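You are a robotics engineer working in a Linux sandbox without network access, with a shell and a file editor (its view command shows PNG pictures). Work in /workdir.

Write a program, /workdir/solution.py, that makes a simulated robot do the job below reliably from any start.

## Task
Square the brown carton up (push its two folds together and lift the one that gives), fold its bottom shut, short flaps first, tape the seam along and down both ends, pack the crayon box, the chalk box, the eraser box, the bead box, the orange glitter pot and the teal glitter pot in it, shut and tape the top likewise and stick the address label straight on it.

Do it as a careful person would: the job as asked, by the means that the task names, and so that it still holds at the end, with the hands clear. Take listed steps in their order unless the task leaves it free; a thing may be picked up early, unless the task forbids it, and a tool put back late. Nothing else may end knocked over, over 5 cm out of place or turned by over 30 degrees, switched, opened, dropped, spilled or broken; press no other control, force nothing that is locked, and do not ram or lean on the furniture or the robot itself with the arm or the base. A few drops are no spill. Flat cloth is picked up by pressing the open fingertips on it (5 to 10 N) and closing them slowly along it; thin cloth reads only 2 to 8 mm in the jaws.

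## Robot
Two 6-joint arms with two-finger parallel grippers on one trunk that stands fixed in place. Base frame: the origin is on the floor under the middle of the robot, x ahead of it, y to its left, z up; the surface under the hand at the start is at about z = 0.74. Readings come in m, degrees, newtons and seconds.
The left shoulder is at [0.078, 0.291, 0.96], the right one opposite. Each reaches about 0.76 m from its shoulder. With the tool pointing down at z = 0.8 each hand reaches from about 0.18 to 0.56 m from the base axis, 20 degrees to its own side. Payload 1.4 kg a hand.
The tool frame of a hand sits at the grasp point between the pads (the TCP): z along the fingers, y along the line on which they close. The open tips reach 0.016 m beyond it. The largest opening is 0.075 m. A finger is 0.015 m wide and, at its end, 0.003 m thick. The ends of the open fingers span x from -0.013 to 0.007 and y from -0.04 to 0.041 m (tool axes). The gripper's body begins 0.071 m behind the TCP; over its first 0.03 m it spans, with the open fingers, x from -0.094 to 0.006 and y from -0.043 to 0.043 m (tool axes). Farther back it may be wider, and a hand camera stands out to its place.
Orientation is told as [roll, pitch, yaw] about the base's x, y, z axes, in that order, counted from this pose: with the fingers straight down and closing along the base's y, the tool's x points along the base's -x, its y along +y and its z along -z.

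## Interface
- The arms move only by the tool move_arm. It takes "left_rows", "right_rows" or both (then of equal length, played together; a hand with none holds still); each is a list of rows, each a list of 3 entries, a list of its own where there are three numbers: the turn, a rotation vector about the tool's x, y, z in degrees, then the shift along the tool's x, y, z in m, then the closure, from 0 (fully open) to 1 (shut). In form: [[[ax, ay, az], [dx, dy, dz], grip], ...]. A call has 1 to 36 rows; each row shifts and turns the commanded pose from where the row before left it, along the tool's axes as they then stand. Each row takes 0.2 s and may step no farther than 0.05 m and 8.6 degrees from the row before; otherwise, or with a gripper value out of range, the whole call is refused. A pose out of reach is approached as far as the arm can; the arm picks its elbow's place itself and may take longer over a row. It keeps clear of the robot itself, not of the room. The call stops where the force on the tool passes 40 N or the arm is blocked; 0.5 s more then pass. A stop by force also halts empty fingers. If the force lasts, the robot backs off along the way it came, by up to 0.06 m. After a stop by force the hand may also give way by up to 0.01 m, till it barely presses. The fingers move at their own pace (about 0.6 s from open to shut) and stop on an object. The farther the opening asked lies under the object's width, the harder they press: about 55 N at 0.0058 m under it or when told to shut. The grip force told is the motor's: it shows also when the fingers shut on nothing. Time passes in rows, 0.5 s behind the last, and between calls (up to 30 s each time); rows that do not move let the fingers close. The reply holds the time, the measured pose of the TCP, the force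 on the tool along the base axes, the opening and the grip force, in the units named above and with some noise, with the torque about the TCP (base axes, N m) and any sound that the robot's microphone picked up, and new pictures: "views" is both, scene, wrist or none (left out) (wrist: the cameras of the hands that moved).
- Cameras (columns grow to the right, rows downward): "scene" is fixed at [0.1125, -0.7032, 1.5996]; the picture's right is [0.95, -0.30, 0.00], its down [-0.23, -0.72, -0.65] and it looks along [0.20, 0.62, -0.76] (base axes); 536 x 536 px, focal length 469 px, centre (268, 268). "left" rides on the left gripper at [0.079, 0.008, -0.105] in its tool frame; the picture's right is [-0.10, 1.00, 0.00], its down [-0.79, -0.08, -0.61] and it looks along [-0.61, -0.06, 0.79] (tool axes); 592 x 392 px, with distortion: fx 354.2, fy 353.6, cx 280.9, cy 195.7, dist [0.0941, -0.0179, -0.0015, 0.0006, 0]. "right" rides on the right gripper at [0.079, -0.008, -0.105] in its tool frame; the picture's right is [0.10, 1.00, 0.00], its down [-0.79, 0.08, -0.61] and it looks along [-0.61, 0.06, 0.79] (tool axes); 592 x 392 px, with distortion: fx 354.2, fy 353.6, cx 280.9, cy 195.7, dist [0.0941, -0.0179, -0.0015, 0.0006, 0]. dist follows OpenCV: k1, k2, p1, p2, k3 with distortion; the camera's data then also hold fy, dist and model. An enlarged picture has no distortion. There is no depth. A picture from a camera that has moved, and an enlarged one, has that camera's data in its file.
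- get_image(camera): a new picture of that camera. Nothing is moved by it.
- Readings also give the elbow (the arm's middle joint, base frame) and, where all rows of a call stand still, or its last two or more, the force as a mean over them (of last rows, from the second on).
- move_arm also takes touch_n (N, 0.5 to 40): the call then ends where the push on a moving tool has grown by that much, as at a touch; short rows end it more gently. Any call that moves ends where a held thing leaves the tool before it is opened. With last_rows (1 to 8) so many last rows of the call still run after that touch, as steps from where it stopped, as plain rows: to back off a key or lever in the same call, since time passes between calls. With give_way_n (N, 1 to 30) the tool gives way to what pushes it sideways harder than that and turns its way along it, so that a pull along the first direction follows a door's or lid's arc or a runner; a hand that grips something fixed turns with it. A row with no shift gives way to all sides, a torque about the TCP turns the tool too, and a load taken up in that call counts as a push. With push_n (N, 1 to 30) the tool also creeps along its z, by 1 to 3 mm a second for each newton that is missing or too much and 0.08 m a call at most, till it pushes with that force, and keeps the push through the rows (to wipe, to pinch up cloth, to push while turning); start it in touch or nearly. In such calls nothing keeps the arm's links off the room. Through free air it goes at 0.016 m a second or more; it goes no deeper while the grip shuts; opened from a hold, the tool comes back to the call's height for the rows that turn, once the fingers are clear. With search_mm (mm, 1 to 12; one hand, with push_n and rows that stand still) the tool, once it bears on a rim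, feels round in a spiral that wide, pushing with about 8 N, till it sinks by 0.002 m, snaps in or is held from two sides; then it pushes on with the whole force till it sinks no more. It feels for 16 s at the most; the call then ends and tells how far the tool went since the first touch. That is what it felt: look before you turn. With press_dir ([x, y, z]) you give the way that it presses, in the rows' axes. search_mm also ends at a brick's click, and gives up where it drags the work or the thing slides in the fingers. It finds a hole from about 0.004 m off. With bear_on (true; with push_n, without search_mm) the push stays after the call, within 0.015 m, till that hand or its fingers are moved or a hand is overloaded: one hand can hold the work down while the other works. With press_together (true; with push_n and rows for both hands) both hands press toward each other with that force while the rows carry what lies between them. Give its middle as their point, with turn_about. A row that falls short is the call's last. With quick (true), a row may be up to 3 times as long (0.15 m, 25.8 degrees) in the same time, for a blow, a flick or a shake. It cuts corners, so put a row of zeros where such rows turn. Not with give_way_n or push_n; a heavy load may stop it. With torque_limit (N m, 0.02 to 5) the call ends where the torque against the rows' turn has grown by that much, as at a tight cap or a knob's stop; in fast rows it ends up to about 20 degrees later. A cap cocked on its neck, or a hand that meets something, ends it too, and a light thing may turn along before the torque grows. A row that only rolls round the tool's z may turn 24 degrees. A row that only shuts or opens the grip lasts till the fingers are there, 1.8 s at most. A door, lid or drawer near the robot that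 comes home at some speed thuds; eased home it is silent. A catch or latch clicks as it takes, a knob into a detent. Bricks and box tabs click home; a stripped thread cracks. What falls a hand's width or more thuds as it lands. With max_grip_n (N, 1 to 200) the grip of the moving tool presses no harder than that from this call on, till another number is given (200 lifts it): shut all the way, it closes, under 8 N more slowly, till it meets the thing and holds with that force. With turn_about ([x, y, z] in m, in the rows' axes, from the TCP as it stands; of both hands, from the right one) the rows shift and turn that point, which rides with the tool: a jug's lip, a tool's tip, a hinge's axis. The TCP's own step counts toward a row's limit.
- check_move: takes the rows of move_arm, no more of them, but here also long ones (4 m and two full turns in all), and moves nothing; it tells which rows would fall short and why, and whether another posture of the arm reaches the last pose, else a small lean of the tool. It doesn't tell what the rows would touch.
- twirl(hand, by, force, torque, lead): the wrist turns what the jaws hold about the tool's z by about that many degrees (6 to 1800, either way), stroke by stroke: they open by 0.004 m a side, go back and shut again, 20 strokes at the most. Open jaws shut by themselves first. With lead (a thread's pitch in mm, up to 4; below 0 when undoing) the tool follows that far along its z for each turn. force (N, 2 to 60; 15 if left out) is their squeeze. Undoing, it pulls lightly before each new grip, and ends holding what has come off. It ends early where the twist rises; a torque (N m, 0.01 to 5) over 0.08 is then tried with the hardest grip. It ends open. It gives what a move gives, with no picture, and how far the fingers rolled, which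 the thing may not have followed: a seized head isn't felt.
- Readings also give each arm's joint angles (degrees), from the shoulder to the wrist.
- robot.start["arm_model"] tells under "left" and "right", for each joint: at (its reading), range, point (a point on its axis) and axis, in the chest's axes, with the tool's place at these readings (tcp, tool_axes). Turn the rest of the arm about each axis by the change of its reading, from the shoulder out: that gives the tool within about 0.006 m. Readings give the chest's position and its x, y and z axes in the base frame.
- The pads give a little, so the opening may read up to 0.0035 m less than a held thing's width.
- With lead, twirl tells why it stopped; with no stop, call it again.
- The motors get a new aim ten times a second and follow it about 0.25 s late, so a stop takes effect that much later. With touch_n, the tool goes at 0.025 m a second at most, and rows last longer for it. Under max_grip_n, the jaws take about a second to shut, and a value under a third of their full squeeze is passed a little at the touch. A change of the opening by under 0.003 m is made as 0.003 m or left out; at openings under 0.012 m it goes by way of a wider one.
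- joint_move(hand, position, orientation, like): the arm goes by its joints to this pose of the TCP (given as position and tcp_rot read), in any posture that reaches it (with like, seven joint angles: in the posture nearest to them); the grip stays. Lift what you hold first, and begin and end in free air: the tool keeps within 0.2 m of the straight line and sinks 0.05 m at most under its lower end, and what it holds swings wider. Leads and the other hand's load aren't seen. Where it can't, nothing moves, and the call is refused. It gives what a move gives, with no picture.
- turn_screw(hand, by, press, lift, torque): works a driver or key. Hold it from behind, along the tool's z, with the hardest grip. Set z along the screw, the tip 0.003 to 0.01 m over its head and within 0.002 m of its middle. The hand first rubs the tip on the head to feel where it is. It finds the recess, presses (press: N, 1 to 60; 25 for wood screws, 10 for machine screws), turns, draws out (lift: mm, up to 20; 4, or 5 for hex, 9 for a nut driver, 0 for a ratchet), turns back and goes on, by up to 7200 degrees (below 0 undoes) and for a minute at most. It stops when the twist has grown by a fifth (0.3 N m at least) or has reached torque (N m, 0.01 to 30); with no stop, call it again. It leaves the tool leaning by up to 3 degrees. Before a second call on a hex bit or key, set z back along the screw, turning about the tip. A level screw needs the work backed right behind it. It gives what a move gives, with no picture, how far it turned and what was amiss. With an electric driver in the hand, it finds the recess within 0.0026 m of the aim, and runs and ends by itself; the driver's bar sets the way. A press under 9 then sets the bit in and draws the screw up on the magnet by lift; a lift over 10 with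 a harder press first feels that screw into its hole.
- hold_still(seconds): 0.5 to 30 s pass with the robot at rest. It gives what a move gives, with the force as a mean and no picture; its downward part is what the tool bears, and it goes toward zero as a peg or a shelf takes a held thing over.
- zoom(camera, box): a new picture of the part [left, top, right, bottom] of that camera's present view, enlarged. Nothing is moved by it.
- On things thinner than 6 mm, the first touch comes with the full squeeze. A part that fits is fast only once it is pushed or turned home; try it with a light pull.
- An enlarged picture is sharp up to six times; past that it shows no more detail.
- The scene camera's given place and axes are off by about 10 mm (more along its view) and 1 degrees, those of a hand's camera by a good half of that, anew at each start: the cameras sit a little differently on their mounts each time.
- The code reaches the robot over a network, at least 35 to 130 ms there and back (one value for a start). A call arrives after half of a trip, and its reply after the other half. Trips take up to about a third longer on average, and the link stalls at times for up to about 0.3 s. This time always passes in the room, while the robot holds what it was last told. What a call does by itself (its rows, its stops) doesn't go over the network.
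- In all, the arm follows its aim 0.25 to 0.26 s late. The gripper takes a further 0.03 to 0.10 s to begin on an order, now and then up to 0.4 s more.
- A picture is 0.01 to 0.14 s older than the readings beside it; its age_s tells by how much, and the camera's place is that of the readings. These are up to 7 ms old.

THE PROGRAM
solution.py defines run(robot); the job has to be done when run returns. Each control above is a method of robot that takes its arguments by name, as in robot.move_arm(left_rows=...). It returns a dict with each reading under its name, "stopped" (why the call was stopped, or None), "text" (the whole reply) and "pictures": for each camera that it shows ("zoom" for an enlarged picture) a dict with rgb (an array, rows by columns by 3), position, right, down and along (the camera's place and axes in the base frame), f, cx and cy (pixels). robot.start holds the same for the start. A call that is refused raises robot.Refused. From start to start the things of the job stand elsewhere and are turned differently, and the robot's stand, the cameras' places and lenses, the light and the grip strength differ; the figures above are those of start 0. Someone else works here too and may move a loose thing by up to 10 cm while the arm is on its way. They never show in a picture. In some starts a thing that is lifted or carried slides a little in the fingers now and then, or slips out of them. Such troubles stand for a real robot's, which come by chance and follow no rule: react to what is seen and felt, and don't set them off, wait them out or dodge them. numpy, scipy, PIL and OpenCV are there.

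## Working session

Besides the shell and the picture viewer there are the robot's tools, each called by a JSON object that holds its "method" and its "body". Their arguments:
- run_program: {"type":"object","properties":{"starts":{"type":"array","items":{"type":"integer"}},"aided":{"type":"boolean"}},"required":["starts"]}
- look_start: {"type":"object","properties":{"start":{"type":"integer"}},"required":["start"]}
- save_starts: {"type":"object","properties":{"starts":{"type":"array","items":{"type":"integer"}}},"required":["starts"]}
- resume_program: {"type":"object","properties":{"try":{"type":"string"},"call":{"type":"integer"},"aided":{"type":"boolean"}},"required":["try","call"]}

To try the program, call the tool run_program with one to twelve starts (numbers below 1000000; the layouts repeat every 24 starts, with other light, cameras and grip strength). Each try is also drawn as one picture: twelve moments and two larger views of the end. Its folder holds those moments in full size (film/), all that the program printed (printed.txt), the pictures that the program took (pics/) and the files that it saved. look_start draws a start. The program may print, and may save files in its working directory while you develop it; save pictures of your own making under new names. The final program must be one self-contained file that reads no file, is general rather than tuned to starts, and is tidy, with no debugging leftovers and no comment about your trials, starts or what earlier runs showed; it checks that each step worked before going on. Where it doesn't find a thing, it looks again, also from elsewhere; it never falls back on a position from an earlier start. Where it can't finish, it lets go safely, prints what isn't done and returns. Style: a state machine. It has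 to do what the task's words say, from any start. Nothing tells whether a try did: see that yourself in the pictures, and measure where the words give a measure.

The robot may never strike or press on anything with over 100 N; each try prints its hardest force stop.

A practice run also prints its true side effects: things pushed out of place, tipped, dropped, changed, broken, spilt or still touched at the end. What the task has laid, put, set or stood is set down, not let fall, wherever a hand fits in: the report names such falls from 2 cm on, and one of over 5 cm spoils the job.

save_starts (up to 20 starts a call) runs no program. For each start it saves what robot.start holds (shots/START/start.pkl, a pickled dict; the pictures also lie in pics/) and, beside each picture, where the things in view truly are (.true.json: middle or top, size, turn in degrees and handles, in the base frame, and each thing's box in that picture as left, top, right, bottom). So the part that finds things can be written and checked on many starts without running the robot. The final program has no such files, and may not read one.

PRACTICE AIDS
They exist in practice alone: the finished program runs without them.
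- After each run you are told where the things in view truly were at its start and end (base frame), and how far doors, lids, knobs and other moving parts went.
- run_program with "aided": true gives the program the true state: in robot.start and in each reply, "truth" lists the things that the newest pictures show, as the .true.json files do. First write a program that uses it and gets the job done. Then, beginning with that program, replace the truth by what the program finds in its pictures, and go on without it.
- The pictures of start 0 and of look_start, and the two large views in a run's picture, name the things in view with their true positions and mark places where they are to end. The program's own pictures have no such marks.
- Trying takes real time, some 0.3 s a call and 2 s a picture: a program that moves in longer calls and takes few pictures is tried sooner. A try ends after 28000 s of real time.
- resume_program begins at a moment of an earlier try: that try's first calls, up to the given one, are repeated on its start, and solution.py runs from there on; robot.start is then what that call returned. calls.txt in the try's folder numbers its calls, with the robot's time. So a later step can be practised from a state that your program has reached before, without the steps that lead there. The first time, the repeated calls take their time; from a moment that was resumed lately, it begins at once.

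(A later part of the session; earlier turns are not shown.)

```bash
cd /workdir && python3 - <<'E'
exec(open('dev/ed.py').read())
sub('g3_tape','''        climbed = rounded = 0
        while (x := self.roller[0]) < wall + .014:
            z = self.roller[2]
            wall = x if z < -.004 else wall
''','''        climbed = rounded = 0
        while True:
            x, _, z = self.roller
            wall = x if z < -.004 else wall
            if x > wall + .014:
                break
''')
# label
between('g6_label','    def take(self):','    def bring(','''    def take(self):
        """Jaws that shut hard by the feeder's edge may stop the arm, but hold the label all the same."""
        body = self.body
        before, on, *drawn = self.way
        body.approach("right", before, closure(.03), 0)
        body.move(right=on, speed=.05)
        body.settle("right")
        self.taken = True
        with suppress(Trouble):
            body.move(right=[closure(.022), closure(.014), 1, 1, 1])
        body.move(right=[1, *drawn], speed=.04)

''')
sub('g6_label','''    def bring(self):
''','''    def bring(self):
        self.body.right.carry(self.holding(np.zeros(3), self.hold[0], 0, 0).inverse(), vec((.04, 0, -.02, .045), (.08, 0, -.045, .045)))
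''')
sub('g6_label','self.body, self.label, self.carton = body, label, carton','self.body, self.label, self.carton, self.taken = body, label, carton, False')
sub('g6_label','''        self.place = self.aim = self.carton.pose @ level(0, -.028, HINGE_HEIGHT[LEFT] + SKIN, turn)
''','''        self.place = self.aim = label_place(self.carton).turned(rot(Z, turn), label_place(self.carton).p)
''')
sub('g6_label','''def put_finger(''','''def label_place(carton):
    return carton.pose @ level(0, -.028, HINGE_HEIGHT[LEFT] + SKIN, 0)


def put_finger(''')
sub('g6_label','''[self.pin], self.carton, 7, [body.right.q])
''','''[self.pin], self.carton, 11, [body.right.q])
        self.taken = False
''')
between('g6_label','''
    def smooth(self):''',None,'''

def smooth(body, carton, label):
    """The left hand holds the carton while the right one strokes the label down toward the end that was held."""
    strokes = [[label @ vec(x, y, .001) for x in (.048, -.08)] for y in (0, -.025, .025)]
    ends = [point for stroke in strokes for point in stroke]
    put_finger(body, "left", [carton.pose @ vec(0, .055, HINGE_HEIGHT[LEFT] + SKIN)], carton, 14,
               body.right.angles(stack([tip_at(point, pointing(60, 25)) for point in ends])))
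    R = put_finger(body, "right", ends, carton, 6, [body.left.q])
    for k, (start, end) in enumerate(strokes):
        if k:
            body.move(right=[tip_at(start + .015 * Z, R), tip_at(start, R), -6 * Z], speed=.08)
        body.move(right=(tip_at(end, R), 2 * unit(end - start) - 6 * Z), speed=.06); log("   stroke", ints(1000 * label.local(body.right.tip)))
        body.move(right=(tip_at(end + .015 * Z, R), FREE), speed=.08)
    body.move(left=[FREE, body.left.aimed.shifted(.04 * Z)], speed=.08)
''')
between('h_job','    def label(self):','    def return_gun(','''    def label(self):
        body, eyes = self.body, self.eyes
        if not (self.labelling and self.labelling.taken):
            body.travel("right", body.lookout("right", eyes.places["feeder"].shifted(.075 * Z).p, .25))
            if not eyes.confirm("feeder", "right"):
                return "label"
            self.labelling = Labelling(body, eyes.places["feeder"].shifted(.075 * Z), self.carton)
            self.labelling.take(); label_view(self, self.labelling, "taken")
        return "stick_label"

    def stick_label(self):
        labelling = self.labelling
        if not labelling.taken:
            return "smooth_label"
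        labelling.bring(); label_view(self, labelling, "laid")
        for _ in range(3):
            laid = self.eyes.label(labelling.place, LAYING[2])
            if laid is None:
                self.labelling = None
                return "label"
            if near(laid, labelling.place, .02, 8):
                break
            labelling.correct(laid)
        labelling.stick()
        return "smooth_label"

    def see_label(self):
        """The label on the lid, and whether it lies straight and in its place."""
        before = self.labelling.carton.pose
        place = self.see_carton(bend=(0,) * 4).pose @ before.inverse() @ self.labelling.place
        label = self.eyes.label(place)
        if label is None:
            raise Trouble("the label is not on the lid")
        return label, near(label, place, .03, 10)

    def smooth_label(self):
        label, _ = self.see_label()
        smooth(self.body, self.carton, label)
        self.body.park(*HANDS); self.see_carton(bend=(0,) * 4); label_view(self, self.labelling, "smoothed")
        if self.see_label()[1]:
            self.done(LABEL_ON)
        return "return_gun"

''')
sub('h_job','self.gun_home = self.gun_rest = self.gun_grip = self.in_hand = None','self.gun_home = self.gun_rest = self.gun_grip = self.in_hand = self.labelling = None')
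sub('h_job','''        guesses = guesses or [self.carton]
''','''        guesses, doubt["board"] = guesses or [self.carton], LABELLED_BOARD if self.labelling else BOARD
''')
between('h_job','    def slide_carton(','    def centre(','''    def slide_carton(self, goal):
        """Slide the carton toward a place, or turn it on the spot if it is mainly turned from it."""
        body, carton = self.body, self.carton
        turn = wrap(goal.yaw - carton.pose.yaw)
        turning = norm((goal.p - carton.pose.p)[:2]) < min(.018, .003 * abs(turn))
        goal = level(*(carton.pose if turning else goal).p[:2], carton.pose.p[2], goal.yaw)
        shape = moved(carton.hull, carton.pose.inverse())
        way = sliding_way(carton.pose, goal, shape, body.things["card"])
        pose = slide(body, way, shape, couples(np.sign(turn)) if turning else CARTON_CLAMPS)
        self.carton = body.things["carton"] = carton._replace(pose=pose)
        self.see_carton(bend=(6 * (carton.upper != SHUT),) * 4)

''')
sub('/workdir/dev/devlib.py',"F = A.label if tag == 'taken' else A.place\n","F = A.label if tag == 'taken' else A.place if tag == 'laid' else label_place(job.carton)\n")
E
cat > dev/y5.py <<'E'
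SNAPS = True
def experiment(job, body):
    first = job.state
    drive(job, {'centre': ('fold', 'pack', 'tape', 'lean'), 'fold': ('tape',), 'make_room': ('place_flat',), 'turn': ('centre',), 'tape': ('turn', 'label')}.get(first, ()), 2)
E
ls runs/140_start{83,95,92}/ck_* | grep -E "turn|tape|centre" | tr '\n' ' '; bash dev/b.sh dev/y5.py 140_start76/788 140_start90/217 140_start90/297 140_start87/1017 140_start73/1004 140_start89/988 140_start82/109 140_start83/369 140_start95/345 140_start88/1000
```

```text
runs/140_start83/ck_0194_centre.pkl runs/140_start83/ck_0259_tape.pkl runs/140_start83/ck_0325_check_tape.pkl runs/140_start83/ck_0335_turn.pkl runs/140_start83/ck_0369_turn.pkl runs/140_start83/ck_0390_turn.pkl runs/140_start83/ck_0412_centre.pkl runs/140_start83/ck_0424_centre.pkl runs/140_start83/ck_0436_centre.pkl runs/140_start83/ck_0446_centre.pkl runs/140_start83/ck_0458_centre.pkl runs/140_start83/ck_0470_centre.pkl runs/140_start83/ck_0477_centre.pkl runs/140_start83/ck_0480_centre.pkl runs/140_start92/ck_0213_centre.pkl runs/140_start92/ck_0280_tape.pkl runs/140_start92/ck_0352_check_tape.pkl runs/140_start92/ck_0362_turn.pkl runs/140_start92/ck_0397_turn.pkl runs/140_start92/ck_0418_turn.pkl runs/140_start92/ck_0427_centre.pkl runs/140_start92/ck_0486_centre.pkl runs/140_start92/ck_0543_centre.pkl runs/140_start92/ck_0555_centre.pkl runs/140_start92/ck_0615_centre.pkl runs/140_start92/ck_0627_centre.pkl runs/140_start92/ck_0686_centre.pkl runs/140_start92/ck_0698_centre.pkl runs/140_start92/ck_0712_centre.pkl runs/140_start92/ck_0723_centre.pkl runs/140_start92/ck_0738_centre.pkl runs/140_start92/ck_0753_centre.pkl runs/140_start92/ck_0767_centre.pkl runs/140_start92/ck_0778_centre.pkl runs/140_start95/ck_0265_centre.pkl runs/140_start95/ck_0345_tape.pkl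 runs/140_start95/ck_0416_check_tape.pkl runs/140_start95/ck_0435_centre.pkl runs/140_start95/ck_0435_tape.pkl runs/140_start95/ck_0515_check_tape.pkl runs/140_start95/ck_0534_centre.pkl runs/140_start95/ck_0534_tape.pkl resume: runs/140_start76/ck_0788_centre.pkl at 1464.2
resume: runs/140_start90/ck_0217_centre.pkl at 407.7
resume: runs/140_start90/ck_0297_centre.pkl at 551.3
resume: runs/140_start87/ck_1017_centre.pkl at 1901.4
resume: runs/140_start73/ck_1004_label.pkl at 1803.7
resume: runs/140_start89/ck_0988_label.pkl at 1834.1
resume: runs/140_start82/ck_0109_make_room.pkl at 158.2
resume: runs/140_start83/ck_0369_turn.pkl at 679.0
resume: runs/140_start95/ck_0345_tape.pkl at 604.7
resume: runs/140_start88/ck_1000_label.pkl at 1889.4
```

```bash
cd /workdir && cat > dev/y5.py <<'E'
SNAPS = True
def experiment(job, body):
    if job.state == 'centre' and near(job.carton.pose, job.work.pose, .018, 5.5): job.step()
    drive(job, {'centre': ('fold', 'pack', 'tape', 'lean'), 'fold': ('tape',), 'make_room': ('place_flat',), 'turn': ('centre',), 'tape': ('turn', 'label')}.get(job.state, ()), 2)
E
bash dev/b.sh dev/y5.py 140_start76/788 140_start90/217 140_start90/297 140_start87/1017 140_start73/1004 140_start89/988 140_start82/109 140_start83/369 140_start95/345 140_start88/1000 >/dev/null
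cd dev; (python3 dry.py 0 1 2 3 4 5 6 7 8 9 10 11 > ../tmp/dryA.txt 2>&1 &) ; (python3 dry.py 12 13 14 15 16 17 18 19 20 21 22 23 > ../tmp/dryB.txt 2>&1 &); echo started
```

```text
started
```

{"method": "resume_program", "body": {"try": "140_start82", "call": 109, "aided": true}}

```text
start 82: the program ran to its end; ended at 331 s after 126 calls; force stops 0; side effects: none; picture: runs/144_start82/film.png
truly, at the start (base frame, m): brown carton middle [0.479, -0.036, 0.742], turned -124.0 degrees; crayon box middle [0.583, 0.32, 0.75], turned 55.0 degrees; brown carton inside top [0.446, -0.015, 0.818], turned -124.0 degrees; chalk box middle [0.424, 0.419, 0.752], turned -169.0 degrees; eraser box middle [0.308, 0.052, 0.754], turned 178.0 degrees; bead box middle [0.37, 0.155, 0.755], turned 73.0 degrees; orange glitter pot middle [0.582, 0.17, 0.761], turned 123.0 degrees; teal glitter pot middle [0.346, 0.318, 0.761], turned 37.0 degrees; address label middle [0.411, -0.507, 0.815], turned -78.0 degrees; brown carton back bottom flap middle [0.326, -0.115, 0.751], turned to 0.0 degrees (shut 90.0, open 0.0); brown carton back wall middle [0.396, -0.161, 0.751], turned to 178.0 degrees (shut 90.0, open 0.0); brown carton front bottom flap middle [0.409, 0.01, 0.742], turned to 0.0 degrees (shut 90.0, open 0.0); brown carton left bottom flap middle [0.429, 0.033, 0.748], turned to 0.0 degrees (shut 90.0, open 0.0); brown carton left wall middle [0.495, -0.011, 0.748], turned to 2.0 degrees (shut 90.0, open 0.0); brown carton back top flap middle [0.466, -0.208, 0.751], turned to 0.0 degrees (shut 90.0, open 0.0); brown carton front top flap middle [0.549, -0.083, 0.742], turned to 0.0 degrees (shut 90.0, open 0.0)
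truly, at the end (base frame, m): brown carton middle [0.475, -0.035, 0.742], turned -125.0 degrees; crayon box middle [0.583, 0.32, 0.75], turned 55.0 degrees; brown carton inside top [0.443, -0.012, 0.818], turned -125.0 degrees; chalk box middle [0.424, 0.419, 0.752], turned -169.0 degrees; eraser box middle [0.373, 0.504, 0.754], turned -177.0 degrees; bead box middle [0.494, 0.327, 0.755], turned -27.0 degrees; orange glitter pot middle [0.513, 0.427, 0.761], turned 118.0 degrees; teal glitter pot middle [0.346, 0.318, 0.761], turned 37.0 degrees; address label middle [0.411, -0.507, 0.815], turned -78.0 degrees; red tape gun middle [0.278, -0.444, 0.769], turned 49.0 degrees; label feeder middle [0.436, -0.501, 0.777], turned -78.0 degrees
truly, parts that move: brown carton back bottom flap turns from 90 (shut) to 0 (open) degrees: 0 at the start, 0 to 0.4 on the way, 0.4 at the end; brown carton back wall turns from 90 (shut) to 0 (open) degrees: 178 at the start, 178 to 178 on the way, 178 at the end; brown carton front bottom flap turns from 90 (shut) to 0 (open) degrees: 0 at the start, 0 to 0.1 on the way, 0.1 at the end; brown carton left bottom flap turns from 90 (shut) to 0 (open) degrees: 0 at the start, 0 to 0.2 on the way, 0.2 at the end; brown carton left wall turns from 90 (shut) to 0 (open) degrees: 2 at the start, 2 to 2 on the way, 2 at the end; brown carton back top flap turns from 90 (shut) to 0 (open) degrees: 0 at the start, -0.6 to 0 on the way, -0.3 at the end; brown carton front top flap turns from 90 (shut) to 0 (open) degrees: 0 at the start, 0 to 0.5 on the way, 0.5 at the end; brown carton left top flap turns from 90 (shut) to 0 (open) degrees: 0 at the start, -0.7 to 0 on the way, -0.7 at the end
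make_room: the bead box is not held
state place_flat todo 11
```

{"method": "resume_program", "body": {"try": "140_start90", "call": 217, "aided": true}}

```text
start 90: the program ran to its end; ended at 522 s after 67 calls; force stops 0; side effects: mailing back bottom is still touched; mailing front bottom is still touched; picture: runs/145_start90/film.png
truly, at the start (base frame, m): brown carton middle [0.464, 0.15, 0.742], turned -8.0 degrees; crayon box middle [0.468, 0.338, 0.75], turned -11.0 degrees; brown carton inside top [0.458, 0.111, 0.818], turned -8.0 degrees; chalk box middle [0.468, 0.459, 0.752], turned -4.0 degrees; eraser box middle [0.6, 0.408, 0.754], turned 75.0 degrees; bead box middle [0.555, 0.532, 0.755], turned -163.0 degrees; orange glitter pot middle [0.695, 0.482, 0.761], turned -119.0 degrees; teal glitter pot middle [0.341, 0.496, 0.761], turned -155.0 degrees; address label middle [0.447, -0.364, 0.815], turned -122.0 degrees; brown carton left bottom flap middle [0.423, 0.075, 0.748], turned to 0.0 degrees (shut 90.0, open 0.0); brown carton front bottom flap middle [0.452, 0.067, 0.742], turned to 0.0 degrees (shut 90.0, open 0.0); brown carton left top flap middle [0.445, 0.234, 0.748], turned to 0.0 degrees (shut 90.0, open 0.0); brown carton left wall middle [0.434, 0.154, 0.748], turned to 2.0 degrees (shut 90.0, open 0.0); brown carton front top flap middle [0.476, 0.233, 0.742], turned to 0.0 degrees (shut 90.0, open 0.0); brown carton back bottom flap middle [0.601, 0.046, 0.751], turned to 0.0 degrees (shut 90.0, open 0.0); brown carton back wall middle [0.612, 0.129, 0.751], turned to 178.0 degrees (shut 90.0, open 0.0)
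truly, at the end (base frame, m): brown carton middle [0.431, -0.12, 0.861], turned -38.0 degrees; crayon box middle [0.443, 0.563, 0.75], turned 4.0 degrees; brown carton inside top [0.479, -0.06, 0.901], turned -38.0 degrees; chalk box middle [0.468, 0.459, 0.752], turned -4.0 degrees; eraser box middle [0.6, 0.408, 0.754], turned 75.0 degrees; bead box middle [0.555, 0.532, 0.755], turned -163.0 degrees; orange glitter pot middle [0.695, 0.482, 0.761], turned -119.0 degrees; teal glitter pot middle [0.341, 0.496, 0.761], turned -155.0 degrees; address label middle [0.447, -0.364, 0.815], turned -122.0 degrees; brown carton left bottom flap middle [0.427, -0.019, 0.903], turned to 90.0 degrees (shut 90.0, open 0.0); brown carton left wall middle [0.398, 0.005, 0.861], turned to 88.0 degrees (shut 90.0, open 0.0); brown carton right bottom flap middle [0.536, -0.103, 0.903], turned to 90.0 degrees (shut 90.0, open 0.0); brown carton back bottom flap middle [0.507, -0.032, 0.907], turned to 90.3 degrees (shut 90.0, open 0.0); brown carton front bottom flap middle [0.455, -0.09, 0.907], turned to 90.3 degrees (shut 90.0, open 0.0); brown carton right wall middle [0.565, -0.128, 0.861], turned to 88.0 degrees (shut 90.0, open 0.0); brown carton back wall middle [0.531, -0.003, 0.861], turned to 92.0 degrees (shut 90.0, open 0.0)
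truly, parts that move: brown carton left bottom flap turns from 90 (shut) to 0 (open) degrees: 0 at the start, -0.1 to 103 on the way, 90 at the end; brown carton front bottom flap turns from 90 (shut) to 0 (open) degrees: 0 at the start, -1.1 to 90.3 on the way, 90.3 at the end; brown carton left top flap turns from 90 (shut) to 0 (open) degrees: 0 at the start, 0 to 2.1 on the way, 0.7 at the end; brown carton left wall turns from 90 (shut) to 0 (open) degrees: 2 at the start, 2 to 128.8 on the way, 88 at the end; brown carton front top flap turns from 90 (shut) to 0 (open) degrees: 0 at the start, -0.1 to 1.4 on the way, 0.3 at the end; brown carton back bottom flap turns from 90 (shut) to 0 (open) degrees: 0 at the start, -4.7 to 90.3 on the way, 90.3 at the end; brown carton back wall turns from 90 (shut) to 0 (open) degrees: 178 at the start, 51.2 to 178 on the way, 92 at the end; brown carton back top flap turns from 90 (shut) to 0 (open) degrees: 0 at the start, -0.5 to 0.2 on the way, -0.4 at the end
state tape todo 10
```

{"method": "resume_program", "body": {"try": "140_start76", "call": 788, "aided": true}}

```text
start 76: the program ran to its end; ended at 1519 s after 36 calls; force stops 0; side effects: none; picture: runs/146_start76/film.png
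truly, at the start (base frame, m): brown carton middle [0.461, 0.031, 0.742], turned -108.0 degrees; crayon box middle [0.526, 0.485, 0.75], turned -61.0 degrees; brown carton inside top [0.423, 0.043, 0.818], turned -108.0 degrees; chalk box middle [0.666, 0.34, 0.752], turned -46.0 degrees; eraser box middle [0.505, 0.237, 0.754], turned -136.0 degrees; bead box middle [0.605, 0.2, 0.755], turned 74.0 degrees; orange glitter pot middle [0.409, 0.222, 0.761], turned -4.0 degrees; teal glitter pot middle [0.52, 0.334, 0.761], turned 72.0 degrees; address label middle [0.372, -0.466, 0.815], turned -71.0 degrees; brown carton back bottom flap middle [0.335, -0.086, 0.751], turned to 0.0 degrees (shut 90.0, open 0.0); brown carton front bottom flap middle [0.381, 0.057, 0.742], turned to 0.0 degrees (shut 90.0, open 0.0); brown carton back wall middle [0.415, -0.112, 0.751], turned to 178.0 degrees (shut 90.0, open 0.0); brown carton left bottom flap middle [0.394, 0.084, 0.748], turned to 0.0 degrees (shut 90.0, open 0.0); brown carton left wall middle [0.47, 0.059, 0.748], turned to 2.0 degrees (shut 90.0, open 0.0); brown carton back top flap middle [0.495, -0.138, 0.751], turned to 0.0 degrees (shut 90.0, open 0.0); brown carton front top flap middle [0.541, 0.005, 0.742], turned to 0.0 degrees (shut 90.0, open 0.0)
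truly, at the end (base frame, m): brown carton middle [0.438, -0.126, 0.787], turned 147.0 degrees; crayon box middle [0.508, -0.107, 0.757], turned -33.0 degrees; brown carton inside top [0.48, -0.061, 0.748], turned 147.0 degrees; chalk box middle [0.541, -0.058, 0.759], turned -29.0 degrees; eraser box middle [0.512, -0.112, 0.781], turned 149.0 degrees; bead box middle [0.548, -0.061, 0.786], turned -25.0 degrees; orange glitter pot middle [0.392, -0.041, 0.768], turned -31.0 degrees; teal glitter pot middle [0.428, 0.004, 0.768], turned 27.0 degrees; address label middle [0.372, -0.466, 0.815], turned -71.0 degrees; brown carton back wall middle [0.517, 0.006, 0.787], turned to 92.3 degrees (shut 90.0, open 0.0); brown carton back bottom flap middle [0.496, -0.026, 0.742], turned to 90.0 degrees (shut 90.0, open 0.0); brown carton back top flap middle [0.517, 0.006, 0.871], turned to 0.4 degrees (shut 90.0, open 0.0); brown carton front top flap middle [0.439, -0.125, 0.871], turned to 1.0 degrees (shut 90.0, open 0.0); brown carton right wall middle [0.388, -0.001, 0.787], turned to 87.7 degrees (shut 90.0, open 0.0); brown carton left bottom flap middle [0.535, -0.098, 0.745], turned to 89.7 degrees (shut 90.0, open 0.0); brown carton front bottom flap middle [0.459, -0.094, 0.742], turned to 90.0 degrees (shut 90.0, open 0.0)
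truly, parts that move: brown carton back bottom flap turns from 90 (shut) to 0 (open) degrees: 0 at the start, -4.7 to 90.3 on the way, 90 at the end; brown carton front bottom flap turns from 90 (shut) to 0 (open) degrees: 0 at the start, -1.2 to 90.3 on the way, 90 at the end; brown carton back wall turns from 90 (shut) to 0 (open) degrees: 178 at the start, 49.9 to 178 on the way, 92.3 at the end; brown carton left bottom flap turns from 90 (shut) to 0 (open) degrees: 0 at the start, -0.1 to 102.1 on the way, 89.7 at the end; brown carton left wall turns from 90 (shut) to 0 (open) degrees: 2 at the start, 2 to 130.1 on the way, 87.7 at the end; brown carton back top flap turns from 90 (shut) to 0 (open) degrees: 0 at the start, -0.1 to 5.1 on the way, 0.4 at the end; brown carton front top flap turns from 90 (shut) to 0 (open) degrees: 0 at the start, -1.8 to 1.7 on the way, 1 at the end; brown carton left top flap turns from 90 (shut) to 0 (open) degrees: 0 at the start, -2.3 to 22.2 on the way, 22.2 at the end
state fold todo 3
```

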